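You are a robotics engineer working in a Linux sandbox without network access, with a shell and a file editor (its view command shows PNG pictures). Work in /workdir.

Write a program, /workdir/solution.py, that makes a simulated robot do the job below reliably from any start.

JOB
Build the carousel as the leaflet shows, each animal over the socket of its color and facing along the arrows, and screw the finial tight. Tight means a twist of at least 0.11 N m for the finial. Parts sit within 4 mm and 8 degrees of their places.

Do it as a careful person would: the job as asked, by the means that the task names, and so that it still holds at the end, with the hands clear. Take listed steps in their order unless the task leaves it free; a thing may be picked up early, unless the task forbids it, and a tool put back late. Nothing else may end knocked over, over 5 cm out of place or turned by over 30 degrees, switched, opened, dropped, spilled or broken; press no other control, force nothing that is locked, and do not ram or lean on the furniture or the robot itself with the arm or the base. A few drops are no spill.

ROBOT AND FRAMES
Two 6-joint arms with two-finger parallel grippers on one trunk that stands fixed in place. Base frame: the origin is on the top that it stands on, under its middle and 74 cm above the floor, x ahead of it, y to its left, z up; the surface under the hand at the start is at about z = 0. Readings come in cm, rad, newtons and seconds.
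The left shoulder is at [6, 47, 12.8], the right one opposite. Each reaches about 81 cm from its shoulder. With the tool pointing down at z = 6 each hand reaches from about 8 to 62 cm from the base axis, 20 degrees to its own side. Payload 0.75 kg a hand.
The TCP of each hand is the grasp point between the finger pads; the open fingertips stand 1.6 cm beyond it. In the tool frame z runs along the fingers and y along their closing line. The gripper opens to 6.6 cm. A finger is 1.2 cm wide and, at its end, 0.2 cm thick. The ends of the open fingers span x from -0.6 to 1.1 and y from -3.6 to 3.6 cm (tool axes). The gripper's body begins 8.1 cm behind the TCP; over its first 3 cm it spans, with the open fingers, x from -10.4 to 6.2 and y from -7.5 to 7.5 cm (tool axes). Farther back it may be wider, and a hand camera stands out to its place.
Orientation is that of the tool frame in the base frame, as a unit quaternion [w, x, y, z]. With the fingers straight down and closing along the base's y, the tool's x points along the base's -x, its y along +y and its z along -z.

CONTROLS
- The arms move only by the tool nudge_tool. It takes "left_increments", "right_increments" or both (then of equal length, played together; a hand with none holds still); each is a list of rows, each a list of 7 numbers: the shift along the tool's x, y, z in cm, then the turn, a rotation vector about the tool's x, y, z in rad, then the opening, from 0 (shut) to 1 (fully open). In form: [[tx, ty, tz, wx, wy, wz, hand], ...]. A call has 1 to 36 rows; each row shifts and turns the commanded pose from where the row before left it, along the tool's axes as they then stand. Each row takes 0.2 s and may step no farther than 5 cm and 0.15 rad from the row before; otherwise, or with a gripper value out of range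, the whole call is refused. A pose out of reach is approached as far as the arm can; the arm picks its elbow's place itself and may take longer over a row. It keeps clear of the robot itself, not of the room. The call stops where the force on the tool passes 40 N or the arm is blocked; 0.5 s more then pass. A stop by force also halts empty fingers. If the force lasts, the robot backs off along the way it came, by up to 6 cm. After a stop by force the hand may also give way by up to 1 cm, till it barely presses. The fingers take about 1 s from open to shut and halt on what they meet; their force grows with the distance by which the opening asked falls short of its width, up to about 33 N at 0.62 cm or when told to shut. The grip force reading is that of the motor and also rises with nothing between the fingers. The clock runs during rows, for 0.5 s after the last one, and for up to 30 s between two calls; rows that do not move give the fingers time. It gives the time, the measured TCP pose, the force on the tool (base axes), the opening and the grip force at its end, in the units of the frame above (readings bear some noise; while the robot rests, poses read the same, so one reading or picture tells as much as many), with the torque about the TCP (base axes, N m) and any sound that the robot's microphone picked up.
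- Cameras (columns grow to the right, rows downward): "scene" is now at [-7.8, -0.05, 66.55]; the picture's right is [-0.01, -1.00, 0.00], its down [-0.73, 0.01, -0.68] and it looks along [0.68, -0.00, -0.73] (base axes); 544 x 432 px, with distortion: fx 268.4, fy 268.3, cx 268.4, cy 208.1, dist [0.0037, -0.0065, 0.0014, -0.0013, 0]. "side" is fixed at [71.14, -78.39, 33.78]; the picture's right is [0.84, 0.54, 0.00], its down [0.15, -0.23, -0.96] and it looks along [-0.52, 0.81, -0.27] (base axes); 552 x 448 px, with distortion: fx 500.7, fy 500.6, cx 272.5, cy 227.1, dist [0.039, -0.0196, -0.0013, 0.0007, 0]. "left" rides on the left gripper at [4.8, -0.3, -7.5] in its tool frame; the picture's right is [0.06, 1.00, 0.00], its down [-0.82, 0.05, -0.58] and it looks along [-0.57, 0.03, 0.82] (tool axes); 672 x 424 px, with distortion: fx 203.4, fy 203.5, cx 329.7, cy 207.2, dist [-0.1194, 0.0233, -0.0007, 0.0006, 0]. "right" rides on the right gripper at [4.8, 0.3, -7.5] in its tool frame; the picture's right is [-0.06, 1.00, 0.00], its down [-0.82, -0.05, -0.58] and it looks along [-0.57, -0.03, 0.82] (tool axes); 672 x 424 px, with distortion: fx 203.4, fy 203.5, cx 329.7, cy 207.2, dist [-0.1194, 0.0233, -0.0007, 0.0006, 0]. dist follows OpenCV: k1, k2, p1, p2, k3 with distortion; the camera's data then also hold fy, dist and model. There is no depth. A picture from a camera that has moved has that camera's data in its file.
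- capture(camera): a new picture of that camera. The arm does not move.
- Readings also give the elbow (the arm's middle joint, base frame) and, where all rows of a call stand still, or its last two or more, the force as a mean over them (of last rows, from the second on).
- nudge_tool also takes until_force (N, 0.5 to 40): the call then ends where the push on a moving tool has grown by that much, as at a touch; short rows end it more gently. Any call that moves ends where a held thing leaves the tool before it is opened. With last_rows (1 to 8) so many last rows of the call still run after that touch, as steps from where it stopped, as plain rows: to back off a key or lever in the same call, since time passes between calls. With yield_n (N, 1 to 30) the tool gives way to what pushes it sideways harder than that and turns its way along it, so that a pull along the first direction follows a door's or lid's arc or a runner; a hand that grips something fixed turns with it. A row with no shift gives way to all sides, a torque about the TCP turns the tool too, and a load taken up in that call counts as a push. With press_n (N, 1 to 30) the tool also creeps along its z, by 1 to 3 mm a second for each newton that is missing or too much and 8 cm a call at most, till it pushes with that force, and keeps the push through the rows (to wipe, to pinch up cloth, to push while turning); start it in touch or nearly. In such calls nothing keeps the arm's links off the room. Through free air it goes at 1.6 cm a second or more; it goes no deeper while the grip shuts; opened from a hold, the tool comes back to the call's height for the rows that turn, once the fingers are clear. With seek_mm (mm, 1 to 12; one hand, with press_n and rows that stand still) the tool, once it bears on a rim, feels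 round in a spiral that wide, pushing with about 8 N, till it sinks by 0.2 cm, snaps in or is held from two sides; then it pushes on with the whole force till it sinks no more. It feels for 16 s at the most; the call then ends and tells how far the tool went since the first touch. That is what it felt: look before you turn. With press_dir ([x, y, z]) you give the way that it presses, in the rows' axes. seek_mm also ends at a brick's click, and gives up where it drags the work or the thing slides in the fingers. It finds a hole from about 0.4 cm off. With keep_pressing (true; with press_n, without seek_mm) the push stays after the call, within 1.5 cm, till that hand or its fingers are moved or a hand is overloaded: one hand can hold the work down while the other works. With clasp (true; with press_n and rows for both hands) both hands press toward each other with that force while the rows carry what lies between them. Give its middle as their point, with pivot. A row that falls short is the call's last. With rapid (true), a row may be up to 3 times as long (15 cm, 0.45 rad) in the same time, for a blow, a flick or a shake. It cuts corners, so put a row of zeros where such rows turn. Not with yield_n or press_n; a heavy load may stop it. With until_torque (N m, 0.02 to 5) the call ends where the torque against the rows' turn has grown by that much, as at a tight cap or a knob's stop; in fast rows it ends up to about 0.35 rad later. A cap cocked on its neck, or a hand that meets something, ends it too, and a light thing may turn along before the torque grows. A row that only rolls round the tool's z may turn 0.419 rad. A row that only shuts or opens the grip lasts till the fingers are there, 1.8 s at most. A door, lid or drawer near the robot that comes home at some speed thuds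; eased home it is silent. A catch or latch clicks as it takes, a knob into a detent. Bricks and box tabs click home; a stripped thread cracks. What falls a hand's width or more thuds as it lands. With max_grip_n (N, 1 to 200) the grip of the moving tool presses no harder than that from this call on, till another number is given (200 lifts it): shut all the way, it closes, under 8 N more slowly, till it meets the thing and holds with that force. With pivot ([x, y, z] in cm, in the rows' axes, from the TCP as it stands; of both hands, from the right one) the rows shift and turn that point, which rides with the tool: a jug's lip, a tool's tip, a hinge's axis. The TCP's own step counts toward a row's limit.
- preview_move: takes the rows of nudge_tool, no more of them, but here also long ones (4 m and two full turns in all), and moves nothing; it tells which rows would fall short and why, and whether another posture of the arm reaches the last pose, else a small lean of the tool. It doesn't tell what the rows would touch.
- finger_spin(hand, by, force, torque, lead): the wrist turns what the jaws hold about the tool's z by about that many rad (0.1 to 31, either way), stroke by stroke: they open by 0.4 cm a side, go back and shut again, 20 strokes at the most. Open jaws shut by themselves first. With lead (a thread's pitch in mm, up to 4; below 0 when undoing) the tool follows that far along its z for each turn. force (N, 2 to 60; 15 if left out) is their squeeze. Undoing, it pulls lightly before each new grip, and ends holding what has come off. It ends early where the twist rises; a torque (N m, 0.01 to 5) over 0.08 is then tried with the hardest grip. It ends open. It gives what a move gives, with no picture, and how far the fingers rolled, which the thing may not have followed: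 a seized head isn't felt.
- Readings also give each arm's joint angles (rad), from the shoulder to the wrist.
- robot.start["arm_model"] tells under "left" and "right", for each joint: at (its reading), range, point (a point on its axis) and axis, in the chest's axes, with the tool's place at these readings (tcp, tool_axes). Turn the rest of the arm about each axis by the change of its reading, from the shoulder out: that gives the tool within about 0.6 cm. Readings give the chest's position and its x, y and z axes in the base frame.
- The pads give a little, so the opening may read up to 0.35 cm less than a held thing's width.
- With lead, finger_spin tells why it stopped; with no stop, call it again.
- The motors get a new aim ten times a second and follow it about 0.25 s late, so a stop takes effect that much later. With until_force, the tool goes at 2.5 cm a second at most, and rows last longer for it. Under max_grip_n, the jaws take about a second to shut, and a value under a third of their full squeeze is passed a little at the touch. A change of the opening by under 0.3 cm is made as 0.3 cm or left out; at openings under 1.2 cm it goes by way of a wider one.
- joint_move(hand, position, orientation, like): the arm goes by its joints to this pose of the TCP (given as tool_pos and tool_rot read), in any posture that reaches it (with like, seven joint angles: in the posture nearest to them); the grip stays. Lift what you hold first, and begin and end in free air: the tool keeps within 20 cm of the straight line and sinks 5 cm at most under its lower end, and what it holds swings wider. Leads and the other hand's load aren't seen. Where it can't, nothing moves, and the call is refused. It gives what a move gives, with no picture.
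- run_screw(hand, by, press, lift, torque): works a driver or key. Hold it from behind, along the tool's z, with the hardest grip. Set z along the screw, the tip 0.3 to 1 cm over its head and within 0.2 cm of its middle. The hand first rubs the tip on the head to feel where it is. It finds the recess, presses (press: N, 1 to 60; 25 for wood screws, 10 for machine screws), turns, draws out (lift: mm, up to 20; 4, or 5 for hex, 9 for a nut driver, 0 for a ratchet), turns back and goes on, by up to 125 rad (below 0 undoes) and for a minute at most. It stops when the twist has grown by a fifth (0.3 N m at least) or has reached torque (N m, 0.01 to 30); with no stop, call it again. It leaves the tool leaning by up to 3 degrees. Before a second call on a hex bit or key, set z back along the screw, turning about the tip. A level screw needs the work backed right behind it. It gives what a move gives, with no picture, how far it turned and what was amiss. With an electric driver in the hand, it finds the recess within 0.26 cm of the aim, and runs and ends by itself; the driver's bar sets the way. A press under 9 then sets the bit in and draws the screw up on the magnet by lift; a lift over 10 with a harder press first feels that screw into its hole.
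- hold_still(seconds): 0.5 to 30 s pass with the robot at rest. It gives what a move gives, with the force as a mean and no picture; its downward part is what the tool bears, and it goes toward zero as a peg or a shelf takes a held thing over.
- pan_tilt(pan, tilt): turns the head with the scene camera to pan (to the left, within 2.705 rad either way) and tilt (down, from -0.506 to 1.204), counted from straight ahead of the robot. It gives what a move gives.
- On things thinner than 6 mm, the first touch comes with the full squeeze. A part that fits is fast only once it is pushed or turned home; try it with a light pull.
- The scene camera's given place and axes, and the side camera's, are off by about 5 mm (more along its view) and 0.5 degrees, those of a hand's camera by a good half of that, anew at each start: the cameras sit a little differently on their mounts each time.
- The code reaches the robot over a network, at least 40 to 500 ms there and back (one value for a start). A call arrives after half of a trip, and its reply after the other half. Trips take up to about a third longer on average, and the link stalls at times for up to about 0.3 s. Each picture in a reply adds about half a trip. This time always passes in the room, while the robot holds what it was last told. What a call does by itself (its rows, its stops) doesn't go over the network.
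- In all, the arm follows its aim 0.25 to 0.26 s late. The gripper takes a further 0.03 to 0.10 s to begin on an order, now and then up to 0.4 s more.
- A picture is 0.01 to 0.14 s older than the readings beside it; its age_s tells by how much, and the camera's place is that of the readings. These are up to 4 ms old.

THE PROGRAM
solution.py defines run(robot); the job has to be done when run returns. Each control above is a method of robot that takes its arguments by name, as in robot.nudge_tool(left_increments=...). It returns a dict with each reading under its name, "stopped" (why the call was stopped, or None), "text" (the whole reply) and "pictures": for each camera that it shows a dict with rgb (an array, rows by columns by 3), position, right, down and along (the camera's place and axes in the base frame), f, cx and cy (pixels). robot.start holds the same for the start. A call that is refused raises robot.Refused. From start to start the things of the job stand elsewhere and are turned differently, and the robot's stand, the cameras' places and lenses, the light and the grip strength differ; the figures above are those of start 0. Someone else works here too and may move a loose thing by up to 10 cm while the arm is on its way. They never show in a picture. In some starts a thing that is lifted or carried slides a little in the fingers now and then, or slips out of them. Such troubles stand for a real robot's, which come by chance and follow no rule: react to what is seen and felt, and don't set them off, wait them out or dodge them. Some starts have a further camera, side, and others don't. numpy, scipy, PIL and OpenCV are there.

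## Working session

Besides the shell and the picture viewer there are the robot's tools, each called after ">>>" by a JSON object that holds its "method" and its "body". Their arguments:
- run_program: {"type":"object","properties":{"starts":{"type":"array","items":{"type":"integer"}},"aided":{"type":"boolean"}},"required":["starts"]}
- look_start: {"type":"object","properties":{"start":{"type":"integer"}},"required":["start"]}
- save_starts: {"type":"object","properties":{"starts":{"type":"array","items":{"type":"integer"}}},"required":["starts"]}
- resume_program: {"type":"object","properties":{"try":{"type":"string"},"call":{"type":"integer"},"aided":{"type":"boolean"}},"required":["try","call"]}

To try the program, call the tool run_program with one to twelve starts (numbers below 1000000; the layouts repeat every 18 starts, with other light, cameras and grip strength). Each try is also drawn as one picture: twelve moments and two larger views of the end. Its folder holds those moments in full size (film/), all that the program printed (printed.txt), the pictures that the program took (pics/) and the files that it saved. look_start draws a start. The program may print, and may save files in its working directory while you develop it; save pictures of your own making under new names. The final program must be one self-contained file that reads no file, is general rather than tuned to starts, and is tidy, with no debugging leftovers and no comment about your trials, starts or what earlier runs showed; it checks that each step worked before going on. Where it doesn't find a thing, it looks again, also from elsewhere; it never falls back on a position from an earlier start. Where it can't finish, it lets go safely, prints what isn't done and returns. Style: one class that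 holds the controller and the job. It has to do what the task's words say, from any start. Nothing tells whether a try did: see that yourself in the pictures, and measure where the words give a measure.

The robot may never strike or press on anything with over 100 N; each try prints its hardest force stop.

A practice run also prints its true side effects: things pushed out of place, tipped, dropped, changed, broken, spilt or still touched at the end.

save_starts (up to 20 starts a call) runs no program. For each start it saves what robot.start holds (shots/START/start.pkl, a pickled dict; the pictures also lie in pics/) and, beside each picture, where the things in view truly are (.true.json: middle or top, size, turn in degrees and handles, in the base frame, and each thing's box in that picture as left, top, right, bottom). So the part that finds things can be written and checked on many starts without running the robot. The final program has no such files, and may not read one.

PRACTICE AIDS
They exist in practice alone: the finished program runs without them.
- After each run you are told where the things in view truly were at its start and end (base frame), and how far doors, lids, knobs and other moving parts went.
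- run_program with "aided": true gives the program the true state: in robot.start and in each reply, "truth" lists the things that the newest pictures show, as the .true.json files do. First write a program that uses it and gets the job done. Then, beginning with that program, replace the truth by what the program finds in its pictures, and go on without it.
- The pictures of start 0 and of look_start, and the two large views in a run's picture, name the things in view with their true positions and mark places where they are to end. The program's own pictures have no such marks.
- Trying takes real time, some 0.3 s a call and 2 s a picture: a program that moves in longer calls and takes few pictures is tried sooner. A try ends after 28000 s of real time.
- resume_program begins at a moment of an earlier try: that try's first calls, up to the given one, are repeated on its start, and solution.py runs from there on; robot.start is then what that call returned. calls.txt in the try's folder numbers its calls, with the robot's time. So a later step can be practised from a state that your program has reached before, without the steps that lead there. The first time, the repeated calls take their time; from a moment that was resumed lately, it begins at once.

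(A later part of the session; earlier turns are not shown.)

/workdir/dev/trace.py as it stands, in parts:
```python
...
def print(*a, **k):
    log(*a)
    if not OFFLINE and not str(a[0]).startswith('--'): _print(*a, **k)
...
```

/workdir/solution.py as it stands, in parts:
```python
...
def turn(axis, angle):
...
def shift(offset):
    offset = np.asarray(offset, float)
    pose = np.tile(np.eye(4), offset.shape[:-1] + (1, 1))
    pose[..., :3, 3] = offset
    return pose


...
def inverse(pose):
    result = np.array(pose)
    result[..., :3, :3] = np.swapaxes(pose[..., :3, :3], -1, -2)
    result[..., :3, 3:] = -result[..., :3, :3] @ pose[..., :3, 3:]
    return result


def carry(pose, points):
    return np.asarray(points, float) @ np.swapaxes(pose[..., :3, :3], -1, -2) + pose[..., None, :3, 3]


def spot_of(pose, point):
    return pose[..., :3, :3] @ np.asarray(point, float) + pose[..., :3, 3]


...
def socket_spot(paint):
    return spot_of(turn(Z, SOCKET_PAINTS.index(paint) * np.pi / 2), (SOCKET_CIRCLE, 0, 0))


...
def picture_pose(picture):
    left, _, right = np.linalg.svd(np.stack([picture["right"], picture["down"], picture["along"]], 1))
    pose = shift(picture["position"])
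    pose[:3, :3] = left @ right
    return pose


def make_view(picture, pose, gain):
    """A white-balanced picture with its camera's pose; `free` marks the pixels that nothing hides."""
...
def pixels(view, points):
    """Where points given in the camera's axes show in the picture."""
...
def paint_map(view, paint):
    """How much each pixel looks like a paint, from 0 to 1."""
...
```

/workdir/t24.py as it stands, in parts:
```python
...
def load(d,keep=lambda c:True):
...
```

>>> {"method": "run_program", "body": {"starts": [110,111,112,114,116,118,119,120,121,122,124,125], "aided": false}}

```text
start 110: the program ran to its end; ended at 1804 s after 1060 calls; force stops 0; side effects: none; picture: runs/037_start110/film.png
truly, at the start (base frame, cm): brass washer middle [26.0, 17.0, 2.2], turned -90.0 degrees; carousel platform middle [43.5, 26.5, 2.7], turned -70.0 degrees; column drum middle [46.3, 11.8, 3.0], turned -66.0 degrees; column drum middle [51.0, 5.9, 3.0], turned -54.0 degrees; striped canopy middle [43.5, -17.5, 3.3], turned -90.0 degrees; crown ring middle [47.2, -39.2, 0.6], turned -114.0 degrees; carousel pole middle [29.0, 41.0, 5.8], turned -90.0 degrees; short bead middle [26.3, -18.8, 1.8], turned 93.0 degrees; wooden duck middle [18.3, -21.3, 0.8], turned 93.0 degrees; carousel pole middle [35.0, 41.0, 5.8], turned -90.0 degrees; long bead middle [29.3, -36.1, 2.6], turned -19.0 degrees; wooden whale middle [30.1, 18.7, 2.8], turned 93.0 degrees; carousel pole middle [41.0, 41.0, 5.8], turned -90.0 degrees; short bead middle [54.6, -38.8, 0.6], turned -92.0 degrees; wooden rabbit middle [17.1, 29.8, 2.0], turned -64.0 degrees; carousel pole middle [47.0, 41.0, 5.8], turned -90.0 degrees
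truly, at the end (base frame, cm): brass washer middle [34.5, 4.6, 3.6], turned -69.0 degrees; carousel platform middle [34.5, 4.7, 5.3], turned -99.0 degrees; column drum middle [34.5, 4.7, 8.6], turned -18.0 degrees; column drum middle [34.5, 4.7, 12.2], turned -18.0 degrees; striped canopy middle [34.5, 4.7, 16.1], turned -39.0 degrees; crown ring middle [34.5, 4.7, 18.8], turned -168.0 degrees; carousel pole middle [33.6, -1.0, 9.2], turned 154.0 degrees; short bead middle [28.9, 5.6, 6.6], turned -39.0 degrees; wooden duck middle [28.8, 5.5, 9.1], turned -99.0 degrees; carousel pole middle [40.2, 3.8, 9.2], turned -92.0 degrees; long bead middle [35.4, 10.4, 7.4], turned -54.0 degrees; wooden whale middle [33.7, -1.1, 10.4], turned -10.0 degrees; carousel pole middle [35.4, 10.4, 9.2], turned -126.0 degrees; short bead middle [40.2, 3.8, 6.6], turned -85.0 degrees; wooden rabbit middle [40.2, 3.7, 9.2], turned 83.0 degrees; carousel pole middle [28.8, 5.6, 9.2], turned -160.0 degrees
Setback: the left arm stopped: stopped in row 5 (left hand): the held thing left the tool; the commanded pose is now the measured one
Setback: the duck does not show in its place
Setback: the crown ring does not go in
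The carousel is built, and the finial is tight.

start 111: the program ran to its end; ended at 2094 s after 1200 calls; force stops 0; side effects: none; picture: runs/037_start111/film.png
truly, at the start (base frame, cm): brass washer middle [26.0, 17.0, 2.2], turned -90.0 degrees; carousel platform middle [42.1, 25.1, 2.7], turned 93.0 degrees; column drum middle [52.3, -4.6, 3.0], turned 87.0 degrees; column drum middle [48.5, 3.5, 3.0], turned -96.0 degrees; striped canopy middle [43.5, -17.5, 3.3], turned -90.0 degrees; crown ring middle [46.9, -32.5, 1.8], turned -18.0 degrees; carousel pole middle [29.0, 41.0, 5.8], turned -90.0 degrees; short bead middle [16.9, -30.9, 0.6], turned 179.0 degrees; wooden duck middle [31.0, -30.1, 3.1], turned 169.0 degrees; carousel pole middle [35.0, 41.0, 5.8], turned -90.0 degrees; long bead middle [22.8, -27.3, 2.6], turned -139.0 degrees; wooden whale middle [20.8, -1.9, 1.6], turned 71.0 degrees; carousel pole middle [41.0, 41.0, 5.8], turned -90.0 degrees; short bead middle [41.9, -34.0, 1.8], turned -19.0 degrees; wooden rabbit middle [19.2, 41.1, 2.0], turned -133.0 degrees; carousel pole middle [47.0, 41.0, 5.8], turned -90.0 degrees
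truly, at the end (base frame, cm): brass washer middle [34.5, 4.5, 3.6], turned 70.0 degrees; carousel platform middle [34.5, 4.5, 5.3], turned -18.0 degrees; column drum middle [34.5, 4.5, 8.6], turned 110.0 degrees; column drum middle [34.5, 4.5, 12.2], turned -70.0 degrees; striped canopy middle [34.5, 4.4, 16.1], turned -13.0 degrees; crown ring middle [34.5, 4.5, 18.8], turned 84.0 degrees; carousel pole middle [40.0, 2.7, 9.2], turned 94.0 degrees; short bead middle [32.8, -1.1, 6.6], turned 2.0 degrees; wooden duck middle [32.8, -1.2, 9.1], turned -19.0 degrees; carousel pole middle [36.3, 10.0, 9.2], turned -20.0 degrees; long bead middle [29.0, 6.3, 7.4], turned 95.0 degrees; wooden whale middle [40.1, 2.8, 10.4], turned 72.0 degrees; carousel pole middle [29.0, 6.2, 9.2], turned -50.0 degrees; short bead middle [36.3, 9.9, 6.6], turned -115.0 degrees; wooden rabbit middle [36.4, 9.9, 9.2], turned 163.0 degrees; carousel pole middle [32.8, -1.1, 9.2], turned -154.0 degrees
Setback: the left arm stopped: stopped in row 10 (left hand): the held thing left the tool; the commanded pose is now the measured one
Setback: the left arm stopped: stopped in row 4 (left hand): the held thing left the tool; the commanded pose is now the measured one
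Setback: the yellow drum does not go in
Setback: the pole does not go in
Setback: the long bead does not go in
Setback: the left arm stopped: short of its goal
The carousel is built, and the finial is tight.

start 112: the program ran to its end; ended at 1918 s after 1114 calls; force stops 0; side effects: none; picture: runs/037_start112/film.png
truly, at the start (base frame, cm): brass washer middle [26.0, 17.0, 2.2], turned -90.0 degrees; carousel platform middle [43.5, 26.5, 2.7], turned -70.0 degrees; column drum middle [51.5, 1.5, 3.0], turned 163.0 degrees; column drum middle [49.2, 9.0, 3.0], turned -90.0 degrees; striped canopy middle [43.5, -17.5, 3.3], turned -90.0 degrees; crown ring middle [42.8, -32.8, 1.8], turned 177.0 degrees; carousel pole middle [29.0, 41.0, 5.8], turned -90.0 degrees; short bead middle [18.0, -9.4, 0.6], turned 19.0 degrees; wooden duck middle [30.7, -28.0, 3.1], turned 24.0 degrees; carousel pole middle [35.0, 41.0, 5.8], turned -90.0 degrees; long bead middle [26.2, -20.3, 2.6], turned 179.0 degrees; wooden whale middle [18.0, 14.6, 1.6], turned -119.0 degrees; carousel pole middle [41.0, 41.0, 5.8], turned -90.0 degrees; short bead middle [37.7, -29.3, 1.8], turned 21.0 degrees; wooden rabbit middle [26.3, 50.2, 0.8], turned -177.0 degrees; carousel pole middle [47.0, 41.0, 5.8], turned -90.0 degrees
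truly, at the end (base frame, cm): brass washer middle [34.6, 4.6, 3.6], turned 165.0 degrees; carousel platform middle [34.6, 4.6, 5.3], turned -95.0 degrees; column drum middle [34.6, 4.6, 8.6], turned -166.0 degrees; column drum middle [34.6, 4.6, 12.2], turned -57.0 degrees; striped canopy middle [34.6, 4.6, 16.1], turned -38.0 degrees; crown ring middle [34.6, 4.6, 18.8], turned 104.0 degrees; carousel pole middle [34.0, -1.3, 9.2], turned 172.0 degrees; short bead middle [28.8, 5.2, 6.6], turned 77.0 degrees; wooden duck middle [28.7, 5.2, 9.1], turned -95.0 degrees; carousel pole middle [40.3, 4.1, 9.2], turned 106.0 degrees; long bead middle [34.1, -1.2, 7.4], turned -120.0 degrees; wooden whale middle [34.0, -1.3, 10.4], turned -5.0 degrees; carousel pole middle [35.1, 10.4, 9.2], turned -22.0 degrees; short bead middle [40.4, 4.0, 6.6], turned -5.0 degrees; wooden rabbit middle [40.3, 4.0, 9.2], turned 85.0 degrees; carousel pole middle [28.8, 5.2, 9.2], turned -50.0 degrees
Setback: the platform is no longer where it was
Setback: the pole does not go in
Setback: the left arm stopped: stopped in row 13 (left hand): the held thing left the tool; the commanded pose is now the measured one
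Setback: the left hand has come down on something
Setback: the snail does not go in
Setback: the whale does not go in
The carousel is built, and the finial is tight.

start 114: the program ran to its end; ended at 1727 s after 1023 calls; force stops 0; side effects: none; picture: runs/037_start114/film.png
truly, at the start (base frame, cm): brass washer middle [26.0, 12.0, 2.2], turned -90.0 degrees; carousel platform middle [43.5, 21.5, 2.7], turned -70.0 degrees; column drum middle [49.1, 5.4, 3.0], turned -13.0 degrees; column drum middle [48.5, -0.6, 3.0], turned 0.0 degrees; striped canopy middle [43.5, -22.5, 3.3], turned -90.0 degrees; crown ring middle [36.8, -43.3, 1.3], turned 20.0 degrees; carousel pole middle [29.0, 36.0, 5.8], turned -90.0 degrees; short bead middle [30.6, -31.3, 1.8], turned -4.0 degrees; wooden duck middle [20.0, -12.2, 0.8], turned -64.0 degrees; carousel pole middle [35.0, 36.0, 5.8], turned -90.0 degrees; long bead middle [20.4, -31.9, 1.4], turned 81.0 degrees; wooden whale middle [26.9, 43.9, 0.8], turned -21.0 degrees; carousel pole middle [41.0, 36.0, 5.8], turned -90.0 degrees; short bead middle [54.7, -39.5, 0.6], turned 166.0 degrees; wooden rabbit middle [17.9, 13.0, 2.0], turned 12.0 degrees; carousel pole middle [47.0, 36.0, 5.8], turned -90.0 degrees
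truly, at the end (base frame, cm): brass washer middle [34.5, -0.8, 3.6], turned -17.0 degrees; carousel platform middle [34.5, -0.7, 5.3], turned -178.0 degrees; column drum middle [34.5, -0.7, 8.6], turned 23.0 degrees; column drum middle [34.4, -0.7, 12.2], turned 38.0 degrees; striped canopy middle [34.5, -0.7, 16.1], turned -167.0 degrees; crown ring middle [34.5, -0.7, 18.8], turned 130.0 degrees; carousel pole middle [28.7, -1.0, 9.2], turned -84.0 degrees; short bead middle [34.3, 5.0, 6.6], turned 106.0 degrees; wooden duck middle [34.3, 5.0, 9.1], turned 179.0 degrees; carousel pole middle [34.7, -6.5, 9.2], turned -17.0 degrees; long bead middle [28.7, -1.0, 7.4], turned -97.0 degrees; wooden whale middle [28.6, -1.1, 10.4], turned -87.0 degrees; carousel pole middle [40.2, -0.6, 9.2], turned -106.0 degrees; short bead middle [34.7, -6.4, 6.6], turned 65.0 degrees; wooden rabbit middle [34.7, -6.4, 9.2], turned -2.0 degrees; carousel pole middle [34.4, 5.0, 9.2], turned 115.0 degrees
Setback: the rabbit does not go in
The carousel is built, and the finial is tight.

start 116: the program ran to its end; ended at 2117 s after 1210 calls; force stops 0; side effects: none; picture: runs/037_start116/film.png
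truly, at the start (base frame, cm): brass washer middle [26.0, 17.0, 2.2], turned -90.0 degrees; carousel platform middle [43.5, 26.5, 2.7], turned -70.0 degrees; column drum middle [47.5, -1.1, 3.0], turned -5.0 degrees; column drum middle [50.7, 10.7, 3.0], turned -44.0 degrees; striped canopy middle [43.5, -17.5, 3.3], turned -90.0 degrees; crown ring middle [54.8, -37.2, 1.3], turned 81.0 degrees; carousel pole middle [29.0, 41.0, 5.8], turned -90.0 degrees; short bead middle [10.0, -32.4, 0.6], turned 122.0 degrees; wooden duck middle [19.1, -5.9, 1.9], turned 144.0 degrees; carousel pole middle [35.0, 41.0, 5.8], turned -90.0 degrees; long bead middle [26.5, -37.4, 2.6], turned 41.0 degrees; wooden whale middle [19.8, 32.8, 1.6], turned 6.0 degrees; carousel pole middle [41.0, 41.0, 5.8], turned -90.0 degrees; short bead middle [35.6, -36.4, 1.8], turned 141.0 degrees; wooden rabbit middle [27.8, 29.4, 3.2], turned -101.0 degrees; carousel pole middle [47.0, 41.0, 5.8], turned -90.0 degrees
truly, at the end (base frame, cm): brass washer middle [34.5, 4.6, 3.6], turned 162.0 degrees; carousel platform middle [34.5, 4.6, 5.3], turned 179.0 degrees; column drum middle [34.5, 4.6, 8.6], turned 21.0 degrees; column drum middle [34.5, 4.6, 12.2], turned -10.0 degrees; striped canopy middle [34.5, 4.6, 16.1], turned -41.0 degrees; crown ring middle [34.5, 4.6, 18.8], turned -121.0 degrees; carousel pole middle [28.7, 4.7, 9.2], turned -34.0 degrees; short bead middle [34.7, 10.4, 6.6], turned -132.0 degrees; wooden duck middle [34.7, 10.3, 9.1], turned 177.0 degrees; carousel pole middle [34.4, -1.2, 9.2], turned 2.0 degrees; long bead middle [28.8, 4.7, 7.4], turned -81.0 degrees; wooden whale middle [28.7, 4.7, 10.4], turned -92.0 degrees; carousel pole middle [40.4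, 4.5, 9.2], turned 135.0 degrees; short bead middle [34.4, -1.2, 6.6], turned -137.0 degrees; wooden rabbit middle [34.4, -1.2, 9.2], turned -2.0 degrees; carousel pole middle [34.7, 10.4, 9.2], turned -32.0 degrees
Setback: the pole does not go in
Setback: the long bead does not go in
Setback: the snail does not go in
Setback: the canopy does not go in
The carousel is built, and the finial is tight.

start 118: the program ran to its end; ended at 1948 s after 1115 calls; force stops 0; side effects: none; picture: runs/037_start118/film.png
truly, at the start (base frame, cm): brass washer middle [21.0, 12.0, 2.2], turned -90.0 degrees; carousel platform middle [38.5, 21.5, 2.7], turned -70.0 degrees; column drum middle [41.6, -4.9, 3.0], turned -126.0 degrees; column drum middle [42.2, 2.4, 3.0], turned 125.0 degrees; striped canopy middle [38.5, -22.5, 3.3], turned -90.0 degrees; crown ring middle [43.1, -38.6, 1.8], turned -178.0 degrees; carousel pole middle [24.0, 36.0, 5.8], turned -90.0 degrees; short bead middle [25.7, -40.4, 1.8], turned -72.0 degrees; wooden duck middle [17.7, -36.2, 3.1], turned 2.0 degrees; carousel pole middle [30.0, 36.0, 5.8], turned -90.0 degrees; long bead middle [12.5, -35.8, 0.9], turned -178.0 degrees; wooden whale middle [11.8, 11.6, 1.6], turned 63.0 degrees; carousel pole middle [36.0, 36.0, 5.8], turned -90.0 degrees; short bead middle [38.0, -43.7, 0.6], turned 87.0 degrees; wooden rabbit middle [12.6, -3.3, 2.0], turned 39.0 degrees; carousel pole middle [42.0, 36.0, 5.8], turned -90.0 degrees
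truly, at the end (base frame, cm): brass washer middle [29.2, -0.5, 3.6], turned -74.0 degrees; carousel platform middle [29.2, -0.5, 5.3], turned 155.0 degrees; column drum middle [29.2, -0.5, 8.6], turned -139.0 degrees; column drum middle [29.2, -0.5, 12.2], turned 86.0 degrees; striped canopy middle [29.2, -0.5, 16.1], turned -167.0 degrees; crown ring middle [29.2, -0.5, 18.8], turned -84.0 degrees; carousel pole middle [24.0, 1.9, 9.2], turned 162.0 degrees; short bead middle [31.7, 4.7, 6.6], turned 64.0 degrees; wooden duck middle [31.7, 4.8, 9.1], turned 158.0 degrees; carousel pole middle [26.8, -5.8, 9.2], turned -10.0 degrees; long bead middle [24.1, 1.9, 7.4], turned -13.0 degrees; wooden whale middle [24.1, 1.9, 10.4], turned -114.0 degrees; carousel pole middle [34.5, -2.9, 9.2], turned -112.0 degrees; short bead middle [26.8, -5.8, 6.6], turned -25.0 degrees; wooden rabbit middle [26.7, -5.8, 9.2], turned -26.0 degrees; carousel pole middle [31.7, 4.7, 9.2], turned -131.0 degrees
Setback: the yellow drum is no longer where it was
Setback: the pole does not go in
Setback: the long bead does not go in
Setback: the crown ring does not go in
The carousel is built, and the finial is tight.

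start 119: the program ran to its end; ended at 2005 s after 1223 calls; force stops 0; side effects: none; picture: runs/037_start119/film.png
truly, at the start (base frame, cm): brass washer middle [21.0, 12.0, 2.2], turned -90.0 degrees; carousel platform middle [38.5, 21.5, 2.7], turned -70.0 degrees; column drum middle [44.5, -9.1, 3.0], turned -27.0 degrees; column drum middle [46.9, 6.6, 3.0], turned 167.0 degrees; striped canopy middle [38.5, -22.5, 3.3], turned -90.0 degrees; crown ring middle [47.5, -38.6, 1.8], turned 35.0 degrees; carousel pole middle [24.0, 36.0, 5.8], turned -90.0 degrees; short bead middle [11.2, -16.2, 0.6], turned -178.0 degrees; wooden duck middle [25.6, -27.1, 3.1], turned 8.0 degrees; carousel pole middle [30.0, 36.0, 5.8], turned -90.0 degrees; long bead middle [23.5, -33.1, 2.6], turned -134.0 degrees; wooden whale middle [15.7, -0.2, 1.6], turned -100.0 degrees; carousel pole middle [36.0, 36.0, 5.8], turned -90.0 degrees; short bead middle [34.1, -34.7, 1.8], turned 26.0 degrees; wooden rabbit middle [11.2, 9.6, 2.0], turned 112.0 degrees; carousel pole middle [42.0, 36.0, 5.8], turned -90.0 degrees
truly, at the end (base frame, cm): brass washer middle [29.3, -0.5, 3.6], turned -36.0 degrees; carousel platform middle [29.3, -0.5, 5.3], turned 168.0 degrees; column drum middle [29.3, -0.5, 8.6], turned 14.0 degrees; column drum middle [29.3, -0.5, 12.2], turned 144.0 degrees; striped canopy middle [29.3, -0.5, 16.1], turned 17.0 degrees; crown ring middle [29.3, -0.6, 18.8], turned 7.0 degrees; carousel pole middle [23.7, 0.6, 9.2], turned 6.0 degrees; short bead middle [30.5, 5.2, 6.6], turned -113.0 degrees; wooden duck middle [30.5, 5.2, 9.1], turned 168.0 degrees; carousel pole middle [28.1, -6.2, 9.2], turned 2.0 degrees;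 long bead middle [23.7, 0.7, 7.4], turned 46.0 degrees; wooden whale middle [23.7, 0.6, 10.4], turned -102.0 degrees; carousel pole middle [35.0, -1.7, 9.2], turned -108.0 degrees; short bead middle [28.1, -6.2, 6.6], turned -91.0 degrees; wooden rabbit middle [28.1, -6.2, 9.2], turned -13.0 degrees; carousel pole middle [30.5, 5.2, 9.2], turned -48.0 degrees
Setback: the teal drum does not go in
Setback: the snail does not go in
Setback: the snail does not go in
Setback: the crown ring does not go in
Setback: the finial does not go in
The carousel is built, and the finial is tight.

start 120: the program ran to its end; ended at 2120 s after 1089 calls; force stops 0; side effects: none; picture: runs/037_start120/film.png
truly, at the start (base frame, cm): brass washer middle [26.0, 17.0, 2.2], turned -90.0 degrees; carousel platform middle [40.2, 26.5, 2.7], turned -83.0 degrees; column drum middle [46.7, 4.0, 3.0], turned 52.0 degrees; column drum middle [47.5, 9.8, 3.0], turned -157.0 degrees; striped canopy middle [43.5, -17.5, 3.3], turned -90.0 degrees; crown ring middle [49.2, -34.7, 1.8], turned 22.0 degrees; carousel pole middle [29.0, 41.0, 5.8], turned -90.0 degrees; short bead middle [23.4, -30.8, 1.8], turned -177.0 degrees; wooden duck middle [21.0, -20.2, 2.5], turned -36.0 degrees; carousel pole middle [35.0, 41.0, 5.8], turned -90.0 degrees; long bead middle [16.8, -14.8, 1.4], turned 52.0 degrees; wooden whale middle [18.6, 28.3, 1.6], turned -89.0 degrees; carousel pole middle [41.0, 41.0, 5.8], turned -90.0 degrees; short bead middle [38.1, -32.0, 1.8], turned -90.0 degrees; wooden rabbit middle [18.8, 10.5, 2.0], turned 128.0 degrees; carousel pole middle [47.0, 41.0, 5.8], turned -90.0 degrees
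truly, at the end (base frame, cm): brass washer middle [34.6, 4.6, 3.6], turned 114.0 degrees; carousel platform middle [34.5, 4.6, 5.3], turned 1.0 degrees; column drum middle [34.5, 4.6, 8.6], turned 123.0 degrees; column drum middle [34.5, 4.6, 12.2], turned -147.0 degrees; striped canopy middle [34.5, 4.6, 16.1], turned -140.0 degrees; crown ring middle [34.5, 4.6, 18.8], turned 105.0 degrees; carousel pole middle [40.3, 4.7, 9.2], turned 107.0 degrees; short bead middle [34.6, -1.1, 6.6], turned 0.0 degrees; wooden duck middle [34.7, -1.1, 9.1], turned 2.0 degrees; carousel pole middle [34.5, 10.4, 9.2], turned -8.0 degrees; long bead middle [40.3, 4.7, 7.4], turned 39.0 degrees; wooden whale middle [40.3, 4.6, 10.4], turned 91.0 degrees; carousel pole middle [28.9, 4.7, 9.2], turned -40.0 degrees; short bead middle [34.5, 10.4, 6.6], turned -164.0 degrees; wooden rabbit middle [34.6, 10.4, 9.2], turned -177.0 degrees; carousel pole middle [34.6, -1.2, 9.2], turned -138.0 degrees
Setback: the platform is no longer where it was
Setback: the duck does not go in
Setback: the snail does not go in
Setback: the snail does not go in
Setback: the snail does not go in
The carousel is built, and the finial is tight.

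start 121: the program ran to its end; ended at 1831 s after 1073 calls; force stops 0; side effects: none; picture: runs/037_start121/film.png
truly, at the start (base frame, cm): brass washer middle [21.0, 12.0, 2.2], turned -90.0 degrees; carousel platform middle [38.5, 21.5, 2.7], turned -70.0 degrees; column drum middle [44.3, -8.8, 3.0], turned -67.0 degrees; column drum middle [45.8, 7.5, 3.0], turned 31.0 degrees; striped canopy middle [36.4, -21.3, 3.3], turned -88.0 degrees; crown ring middle [46.9, -39.7, 1.8], turned -59.0 degrees; carousel pole middle [24.0, 36.0, 5.8], turned -90.0 degrees; short bead middle [18.5, -16.2, 1.8], turned 165.0 degrees; wooden duck middle [28.7, -41.8, 3.1], turned -88.0 degrees; carousel pole middle [30.0, 36.0, 5.8], turned -90.0 degrees; long bead middle [23.9, -40.3, 2.6], turned -27.0 degrees; wooden whale middle [12.7, 4.2, 0.8], turned -104.0 degrees; carousel pole middle [36.0, 36.0, 5.8], turned -90.0 degrees; short bead middle [30.4, -34.7, 1.8], turned 2.0 degrees; wooden rabbit middle [22.3, 20.4, 3.2], turned -65.0 degrees; carousel pole middle [42.0, 36.0, 5.8], turned -90.0 degrees
truly, at the end (base frame, cm): brass washer middle [29.3, -0.5, 3.6], turned -87.0 degrees; carousel platform middle [29.4, -0.4, 5.3], turned -8.0 degrees; column drum middle [29.4, -0.4, 8.6], turned 5.0 degrees; column drum middle [29.4, -0.4, 12.2], turned 13.0 degrees; striped canopy middle [29.4, -0.5, 16.1], turned 6.0 degrees; crown ring middle [29.4, -0.4, 18.8], turned 12.0 degrees; carousel pole middle [35.1, -1.1, 9.2], turned -69.0 degrees; short bead middle [28.6, -6.2, 6.6], turned -167.0 degrees; wooden duck middle [28.7, -6.2, 9.1], turned -6.0 degrees; carousel pole middle [30.2, 5.3, 9.2], turned -93.0 degrees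; long bead middle [35.0, -1.2, 7.4], turned 162.0 degrees; wooden whale middle [35.0, -1.1, 10.4], turned 82.0 degrees; carousel pole middle [23.6, 0.3, 9.2], turned -43.0 degrees; short bead middle [30.1, 5.3, 6.6], turned -118.0 degrees; wooden rabbit middle [30.3, 5.2, 9.2], turned 172.0 degrees; carousel pole middle [28.6, -6.2, 9.2], turned -22.0 degrees
Setback: the left arm stopped: short of its goal
Setback: the fingers have missed the short bead
Setback: the short bead does not go in
Setback: the duck does not go in
The carousel is built, and the finial is tight.

start 122: the program ran to its end; ended at 1936 s after 987 calls; force stops 0; side effects: none; picture: runs/037_start122/film.png
truly, at the start (base frame, cm): brass washer middle [26.0, 17.0, 2.2], turned -90.0 degrees; carousel platform middle [43.5, 26.5, 2.7], turned -70.0 degrees; column drum middle [51.7, 10.4, 3.0], turned 164.0 degrees; column drum middle [49.3, 5.2, 3.0], turned 105.0 degrees; striped canopy middle [43.5, -17.5, 3.3], turned -90.0 degrees; crown ring middle [46.1, -38.3, 1.3], turned 94.0 degrees; carousel pole middle [29.0, 41.0, 5.8], turned -90.0 degrees; short bead middle [17.2, -21.2, 0.6], turned 140.0 degrees; wooden duck middle [25.2, -25.9, 3.1], turned -80.0 degrees; carousel pole middle [35.0, 41.0, 5.8], turned -90.0 degrees; long bead middle [16.5, -7.5, 1.4], turned -74.0 degrees; wooden whale middle [23.5, 21.8, 2.8], turned 175.0 degrees; carousel pole middle [41.0, 41.0, 5.8], turned -90.0 degrees; short bead middle [58.2, -29.3, 0.6], turned 62.0 degrees; wooden rabbit middle [19.7, 41.7, 0.8], turned -115.0 degrees; carousel pole middle [47.0, 41.0, 5.8], turned -90.0 degrees
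truly, at the end (base frame, cm): brass washer middle [34.4, 4.5, 3.6], turned 80.0 degrees; carousel platform middle [34.4, 4.6, 5.3], turned -175.0 degrees; column drum middle [34.4, 4.6, 8.6], turned 178.0 degrees; column drum middle [34.4, 4.6, 12.2], turned 116.0 degrees; striped canopy middle [34.4, 4.6, 16.1], turned -128.0 degrees; crown ring middle [34.4, 4.6, 18.8], turned -87.0 degrees; carousel pole middle [28.6, 4.1, 9.2], turned -106.0 degrees; short bead middle [33.9, 10.3, 6.6], turned -125.0 degrees; wooden duck middle [34.0, 10.3, 9.1], turned -178.0 degrees; carousel pole middle [34.8, -1.2, 9.2], turned -155.0 degrees; long bead middle [28.7, 4.1, 7.4], turned -4.0 degrees; wooden whale middle [28.7, 4.1, 10.4], turned -85.0 degrees; carousel pole middle [40.2, 5.0, 9.2], turned 137.0 degrees; short bead middle [34.8, -1.1, 6.6], turned 52.0 degrees; wooden rabbit middle [34.8, -1.1, 9.2], turned 2.0 degrees; long bead middle [40.1, 5.0, 7.4], turned 39.0 degrees
Setback: the left arm stopped: stopped in row 5 (left hand): the held thing left the tool; the commanded pose is now the measured one
The carousel is built, and the finial is tight.

start 124: the program ran to its end; ended at 1748 s after 1131 calls; force stops 0; side effects: none; picture: runs/037_start124/film.png
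truly, at the start (base frame, cm): brass washer middle [26.0, 17.0, 2.2], turned -90.0 degrees; carousel platform middle [43.5, 26.5, 2.7], turned -70.0 degrees; column drum middle [49.2, 0.0, 3.0], turned -90.0 degrees; column drum middle [49.0, 5.9, 3.0], turned -130.0 degrees; striped canopy middle [43.5, -17.5, 3.3], turned -90.0 degrees; crown ring middle [44.4, -38.3, 1.2], turned 17.0 degrees; carousel pole middle [29.0, 41.0, 5.8], turned -90.0 degrees; short bead middle [18.0, -36.1, 0.6], turned 10.0 degrees; wooden duck middle [19.8, -9.3, 1.9], turned -179.0 degrees; carousel pole middle [35.0, 41.0, 5.8], turned -90.0 degrees; long bead middle [24.2, -30.9, 2.6], turned -62.0 degrees; wooden whale middle [17.4, 29.3, 1.6], turned -25.0 degrees; carousel pole middle [41.0, 41.0, 5.8], turned -90.0 degrees; short bead middle [38.9, -35.9, 1.8], turned -62.0 degrees; wooden rabbit middle [25.7, 24.0, 3.2], turned -111.0 degrees; carousel pole middle [47.0, 41.0, 5.8], turned -90.0 degrees
truly, at the end (base frame, cm): brass washer middle [34.5, 4.6, 3.6], turned 77.0 degrees; carousel platform middle [34.5, 4.6, 5.3], turned 141.0 degrees; column drum middle [34.5, 4.6, 8.6], turned -72.0 degrees; column drum middle [34.5, 4.6, 12.2], turned -120.0 degrees; striped canopy middle [34.5, 4.6, 16.1], turned -143.0 degrees; crown ring middle [34.5, 4.6, 18.8], turned 140.0 degrees; carousel pole middle [30.0, 8.2, 9.2], turned 141.0 degrees; short bead middle [38.1, 9.1, 6.6], turned 131.0 degrees; wooden duck middle [38.1, 9.0, 9.1], turned 143.0 degrees; carousel pole middle [30.9, 0.1, 9.2], turned -55.0 degrees; long bead middle [29.9, 8.3, 7.4], turned 162.0 degrees; wooden whale middle [30.0, 8.3, 10.4], turned -129.0 degrees; carousel pole middle [39.0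, 1.0, 9.2], turned -149.0 degrees; short bead middle [30.9, 0.0, 6.6], turned -121.0 degrees; wooden rabbit middle [30.8, 0.0, 9.2], turned -40.0 degrees; carousel pole middle [38.1, 9.1, 9.2], turned -170.0 degrees
Setback: the pole does not go in
Setback: the short bead does not go in
Setback: the crown ring does not go in
Setback: the crown ring does not go in
The carousel is built, and the finial is tight.

start 125: the program ran to its end; ended at 1753 s after 990 calls; force stops 0; side effects: none; picture: runs/037_start125/film.png
truly, at the start (base frame, cm): brass washer middle [26.0, 17.0, 2.2], turned -90.0 degrees; carousel platform middle [43.5, 26.5, 2.7], turned -70.0 degrees; column drum middle [51.0, -3.0, 3.0], turned 44.0 degrees; column drum middle [46.0, 6.0, 3.0], turned 9.0 degrees; striped canopy middle [43.5, -17.5, 3.3], turned -90.0 degrees; crown ring middle [51.7, -34.5, 1.8], turned 127.0 degrees; carousel pole middle [29.0, 41.0, 5.8], turned -90.0 degrees; short bead middle [22.6, -29.0, 1.8], turned -9.0 degrees; wooden duck middle [20.4, -38.2, 1.9], turned 139.0 degrees; carousel pole middle [35.0, 41.0, 5.8], turned -90.0 degrees; long bead middle [16.6, -30.7, 1.4], turned -174.0 degrees; wooden whale middle [35.1, 44.5, 2.8], turned -14.0 degrees; carousel pole middle [41.0, 41.0, 5.8], turned -90.0 degrees; short bead middle [35.3, -31.4, 1.8], turned -110.0 degrees; wooden rabbit middle [24.6, 30.9, 3.2], turned 133.0 degrees; carousel pole middle [47.0, 41.0, 5.8], turned -90.0 degrees
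truly, at the end (base frame, cm): brass washer middle [34.4, 4.6, 3.6], turned 159.0 degrees; carousel platform middle [34.5, 4.6, 5.3], turned 170.0 degrees; column drum middle [34.5, 4.6, 8.6], turned 58.0 degrees; column drum middle [34.5, 4.6, 12.2], turned 73.0 degrees; striped canopy middle [34.5, 4.6, 16.1], turned -46.0 degrees; crown ring middle [34.5, 4.6, 18.8], turned -170.0 degrees; carousel pole middle [28.8, 5.7, 9.2], turned -179.0 degrees; short bead middle [35.6, 10.3, 6.6], turned 30.0 degrees; wooden duck middle [35.6, 10.4, 9.1], turned 170.0 degrees; carousel pole middle [33.5, -1.1, 9.2], turned -9.0 degrees; long bead middle [40.2, 3.6, 7.4], turned -26.0 degrees; wooden whale middle [28.8, 5.7, 10.4], turned -101.0 degrees; carousel pole middle [40.2, 3.7, 9.2], turned -115.0 degrees; short bead middle [33.5, -1.2, 6.6], turned -146.0 degrees; wooden rabbit middle [33.4, -1.2, 9.2], turned -10.0 degrees; carousel pole middle [35.6, 10.3, 9.2], turned -145.0 degrees
Setback: the teal drum does not go in
Setback: the snail does not go in
The carousel is built, and the finial is tight.
```

```bash
cd /workdir && ls runs/037_start110 runs/037_start110/film; ls runs/037_start110/pics | tail -6; ls runs/037_start110/pics | wc -l; tail -22 runs/037_start110/calls.txt | cut -c1-260; python3 -c "
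from PIL import Image; import glob
print(Image.open('runs/037_start110/film.png').size)
for f in sorted(glob.glob('runs/037_start110/film/*')): print(f, Image.open(f).size if f.endswith(('png','jpg')) else '')"
```

```text
runs/037_start110:
calls.txt
film
film.png
pics
printed.txt
solution.py

runs/037_start110/film:
00_0s.png
01_84s.png
02_173s.png
03_264s.png
04_458s.png
05_642s.png
06_801s.png
07_996s.png
08_1208s.png
09_1338s.png
10_1552s.png
11_1804s.png
978_left.json
978_left.png
988_left.json
988_left.png
996_left.json
996_left.png
490
1039 1777.2 s nudge_tool
1040 1778.1 s nudge_tool
1041 1779.0 s nudge_tool
1042 1780.0 s nudge_tool
1043 1781.7 s nudge_tool
1044 1782.8 s nudge_tool
1045 1785.0 s nudge_tool
1046 1785.9 s joint_move
1047 1786.8 s nudge_tool
1048 1787.0 s capture
1049 1788.1 s nudge_tool
1050 1789.2 s nudge_tool
1051 1790.1 s nudge_tool
1052 1791.0 s nudge_tool
1053 1791.9 s nudge_tool
1054 1793.7 s nudge_tool
1055 1795.3 s nudge_tool
1056 1796.7 s nudge_tool
1057 1798.6 s nudge_tool
1058 1798.8 s capture
1059 1800.2 s nudge_tool
1060 1803.5 s nudge_tool
(1280, 1000)
runs/037_start110/film/00_0s.png (640, 400)
runs/037_start110/film/01_84s.png (640, 400)
runs/037_start110/film/02_173s.png (640, 400)
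runs/037_start110/film/03_264s.png (640, 400)
runs/037_start110/film/04_458s.png (640, 400)
runs/037_start110/film/05_642s.png (640, 400)
runs/037_start110/film/06_801s.png (640, 400)
runs/037_start110/film/07_996s.png (640, 400)
runs/037_start110/film/08_1208s.png (640, 400)
runs/037_start110/film/09_1338s.png (640, 400)
runs/037_start110/film/10_1552s.png (640, 400)
runs/037_start110/film/11_1804s.png (640, 400)
```

View /workdir/runs/037_start110/film.png

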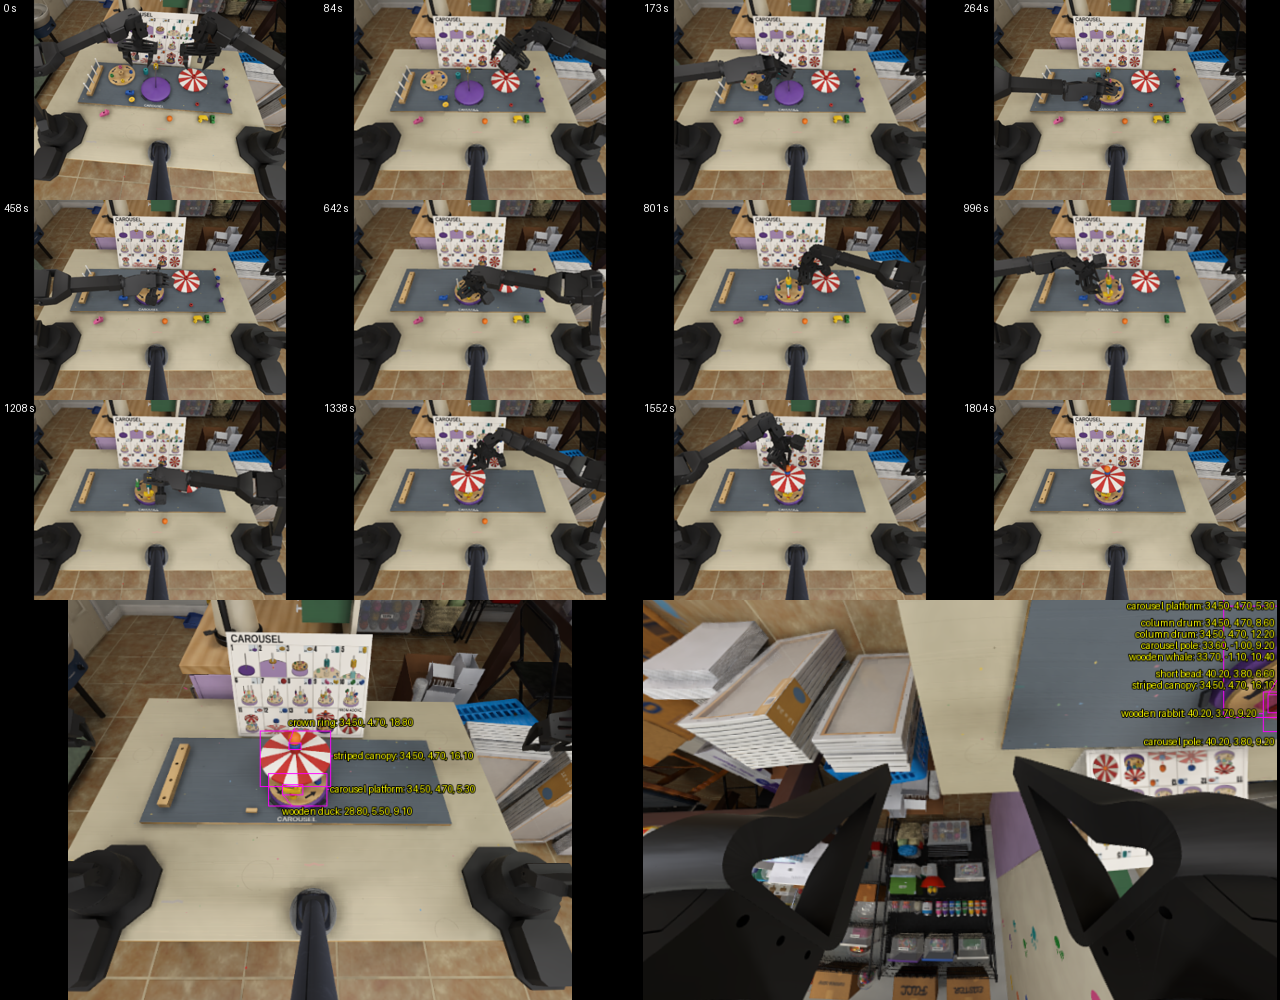

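```bash
cd /workdir && grep -n "^TWIST\|TWIST =\|TWIST," src/*.py; cat > t92.py <<'E'
import sys,glob,json,os,cv2,numpy as np
runs=sorted(glob.glob('runs/%s_start*'%sys.argv[1]))
def pics(d): return sorted(glob.glob(d+'/pics/*.png'),key=lambda f:int(os.path.basename(f).split('_')[0]))
tiles=[];t2=[]
for d in runs:
    P=[f for f in pics(d) if 'left' in f or 'right' in f]
    for f in P[::-1]:
        im=cv2.imread(f); h=cv2.cvtColor(im,cv2.COLOR_BGR2HSV)
        m=((h[...,0]>5)&(h[...,0]<20)&(h[...,1]>170)&(h[...,2]>140)).astype(np.uint8)
        n,l,s,c=cv2.connectedComponentsWithStats(m)
        if n>1 and s[1:,4].max()>900:
            x,y=c[1+s[1:,4].argmax()].astype(int); t=cv2.getRectSubPix(im,(200,200),(float(x),float(y+20))); t=cv2.resize(t,(320,320))
            cv2.putText(t,d[-3:]+' '+os.path.basename(f)[:-4],(4,16),0,0.55,(0,255,0),2); tiles.append(t); break
    e=cv2.imread(sorted(glob.glob(d+'/film/*.png'))[-1]); e=cv2.resize(e[60:260,130:450],(400,250)); cv2.putText(e,d[-3:],(4,16),0,0.6,(0,255,0),2); t2.append(e)
grid=lambda T,c:np.vstack([np.hstack((T+[T[0]*0]*c)[i:i+c]) for i in range(0,len(T),c)])
cv2.imwrite('v/fin_%s.png'%sys.argv[1],grid(tiles,4)); cv2.imwrite('v/end_%s.png'%sys.argv[1],grid(t2,4))
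E
python3 t92.py 037; cat runs/037_start110/pics/996_left.json
```

```text
src/d_motion.py:26:TWIST = 0.14  # N m at which the finial counts as tight, with a margin over the 0.11 asked for
{"position": [28.2, 4.88, 29.07], "right": [-0.0318, 0.9992, -0.0267], "down": [0.6618, 0.0411, 0.7486], "along": [0.7491, 0.0061, -0.6625], "f": 203.4, "cx": 329.7, "cy": 207.2, "fy": 203.5, "dist": [-0.1194, 0.0233, -0.0007, 0.0006, 0], "model": "radial", "age_s": 0.129}
```

View /workdir/v/fin_037.png

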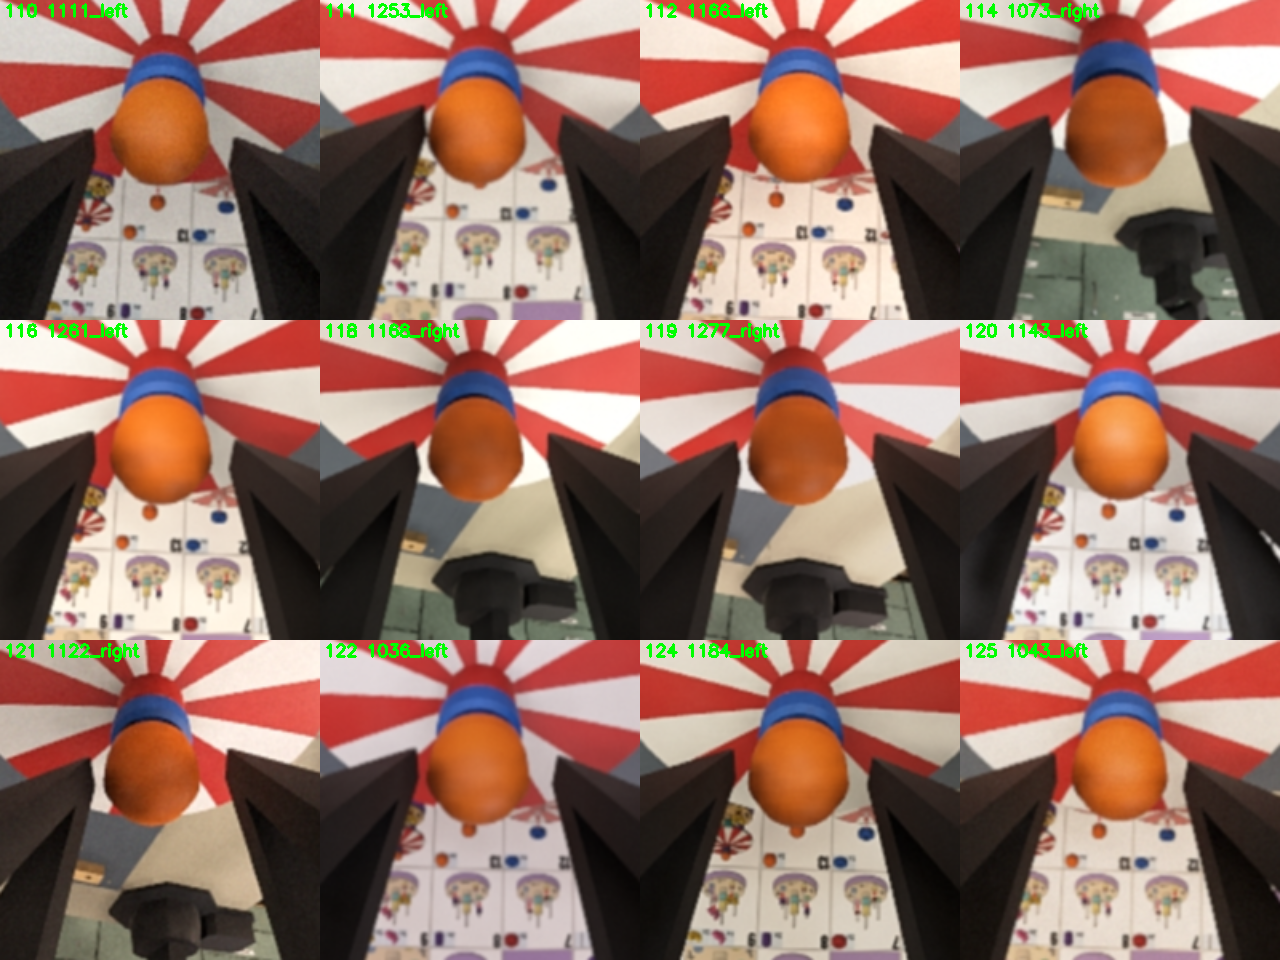

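View /workdir/v/end_037.png

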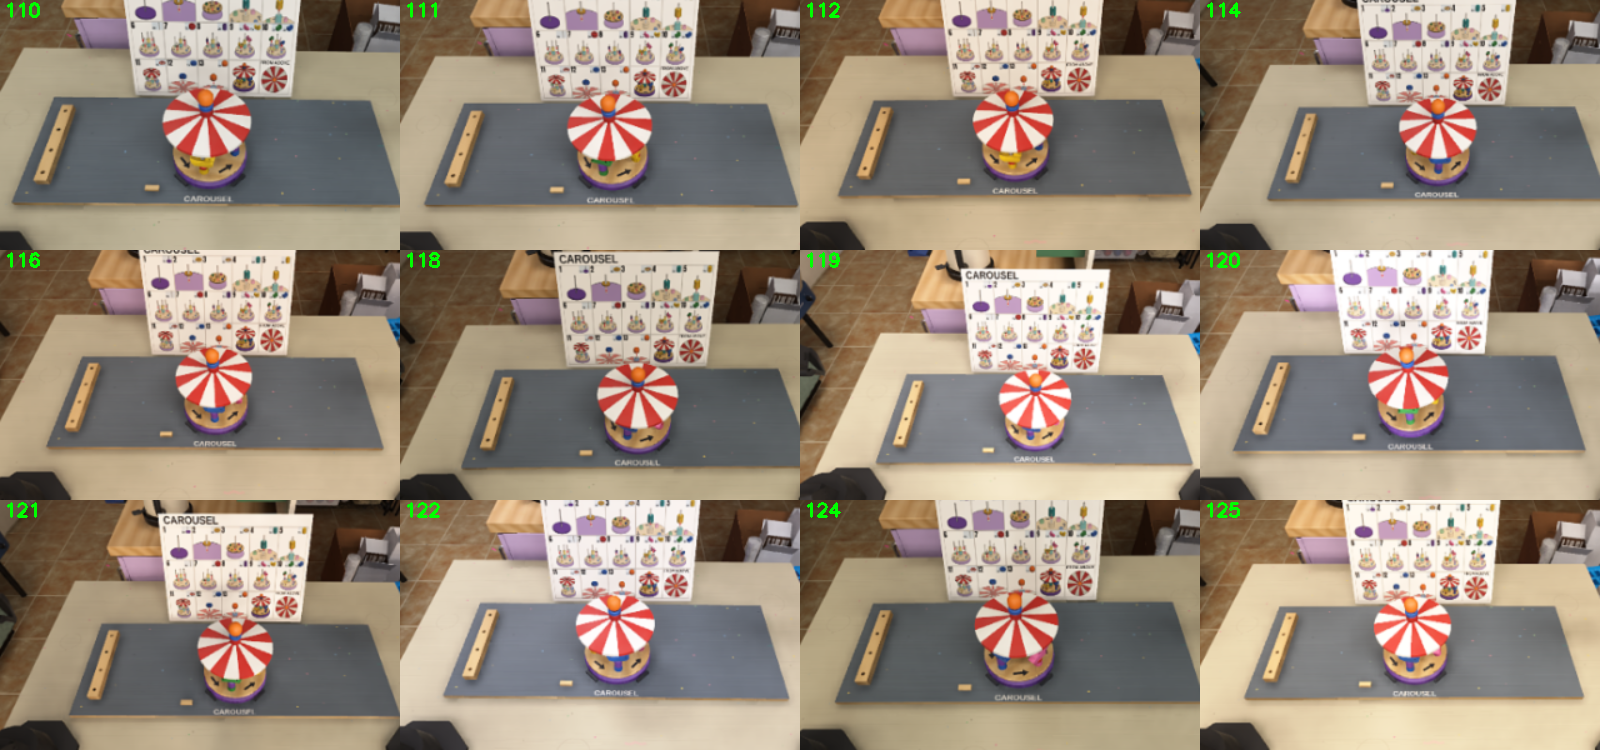

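```bash
cd /workdir && cat > t93.py <<'E'
# the snail in the last close picture that shows it: fit it and the platform in the same picture
import sys,glob,json,os,cv2,numpy as np
import solution as S
END={110:(34.5,4.7,-99),111:(34.5,4.5,-18),112:(34.6,4.6,-95),114:(34.5,-.7,-178),116:(34.5,4.6,179),118:(29.2,-.5,155),119:(29.3,-.5,168),120:(34.5,4.6,1),121:(29.4,-.4,-8),122:(34.4,4.6,-175),124:(34.5,4.6,141),125:(34.5,4.6,170)}
def pics(d): return sorted(glob.glob(d+'/pics/*.png'),key=lambda f:int(os.path.basename(f).split('_')[0]))
tiles=[]
for s,(x,y,a) in END.items():
    d='runs/037_start%d'%s; best=[]
    P=[f for f in pics(d) if 'left' in f or 'right' in f]
    plat=S.shift([x,y,3.8])@S.turn(S.Z,a*S.DEG); spot=S.spot_of(plat,S.socket_spot('green')+[0,0,6.4])
    for f in P[::-1][:170]:
        j=json.load(open(f[:-3]+'json')); j['rgb']=cv2.imread(f)[...,::-1].copy()
        v=S.make_view(j,S.picture_pose(j),np.ones(3))
        c=S.carry(S.inverse(v.pose),spot[None])[0]
        if not 5<c[2]<24: continue
        u=S.pixels(v,c); r=int(203*4.2/c[2])
        if not(r<u[0]<672-r and r*.7<u[1]<424-r*.7): continue
        g=(S.paint_map(v,'green')>.5)[max(0,int(u[1])-r):int(u[1])+r,int(u[0])-r:int(u[0])+r].sum()*(c[2]/203)**2
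        if g>5:
            best.append((f,u,r,j['rgb']))
            if len(best)==1: break
    for f,u,r,im in best:
        t=cv2.resize(cv2.getRectSubPix(im[...,::-1].copy(),(int(4.4*r),int(3.6*r)),(float(u[0]),float(u[1]))),(400,327)); cv2.putText(t,'%d %s'%(s,os.path.basename(f)[:-4]),(4,16),0,.55,(0,0,255),2); tiles.append(t)
    print(s,[b[0] for b in best],flush=True)
grid=lambda T,c:np.vstack([np.hstack((T+[T[0]*0]*c)[i:i+c]) for i in range(0,len(T),c)])
cv2.imwrite('v/snail.png',grid(tiles,4))
E
python3 t93.py
```

```text
110 ['runs/037_start110/pics/783_right.png']
111 ['runs/037_start111/pics/929_right.png']
112 ['runs/037_start112/pics/900_right.png']
114 ['runs/037_start114/pics/785_right.png']
116 ['runs/037_start116/pics/884_right.png']
118 ['runs/037_start118/pics/832_right.png']
119 ['runs/037_start119/pics/881_right.png']
120 ['runs/037_start120/pics/866_right.png']
121 ['runs/037_start121/pics/892_right.png']
122 ['runs/037_start122/pics/717_right.png']
124 ['runs/037_start124/pics/769_left.png']
125 ['runs/037_start125/pics/733_right.png']
```

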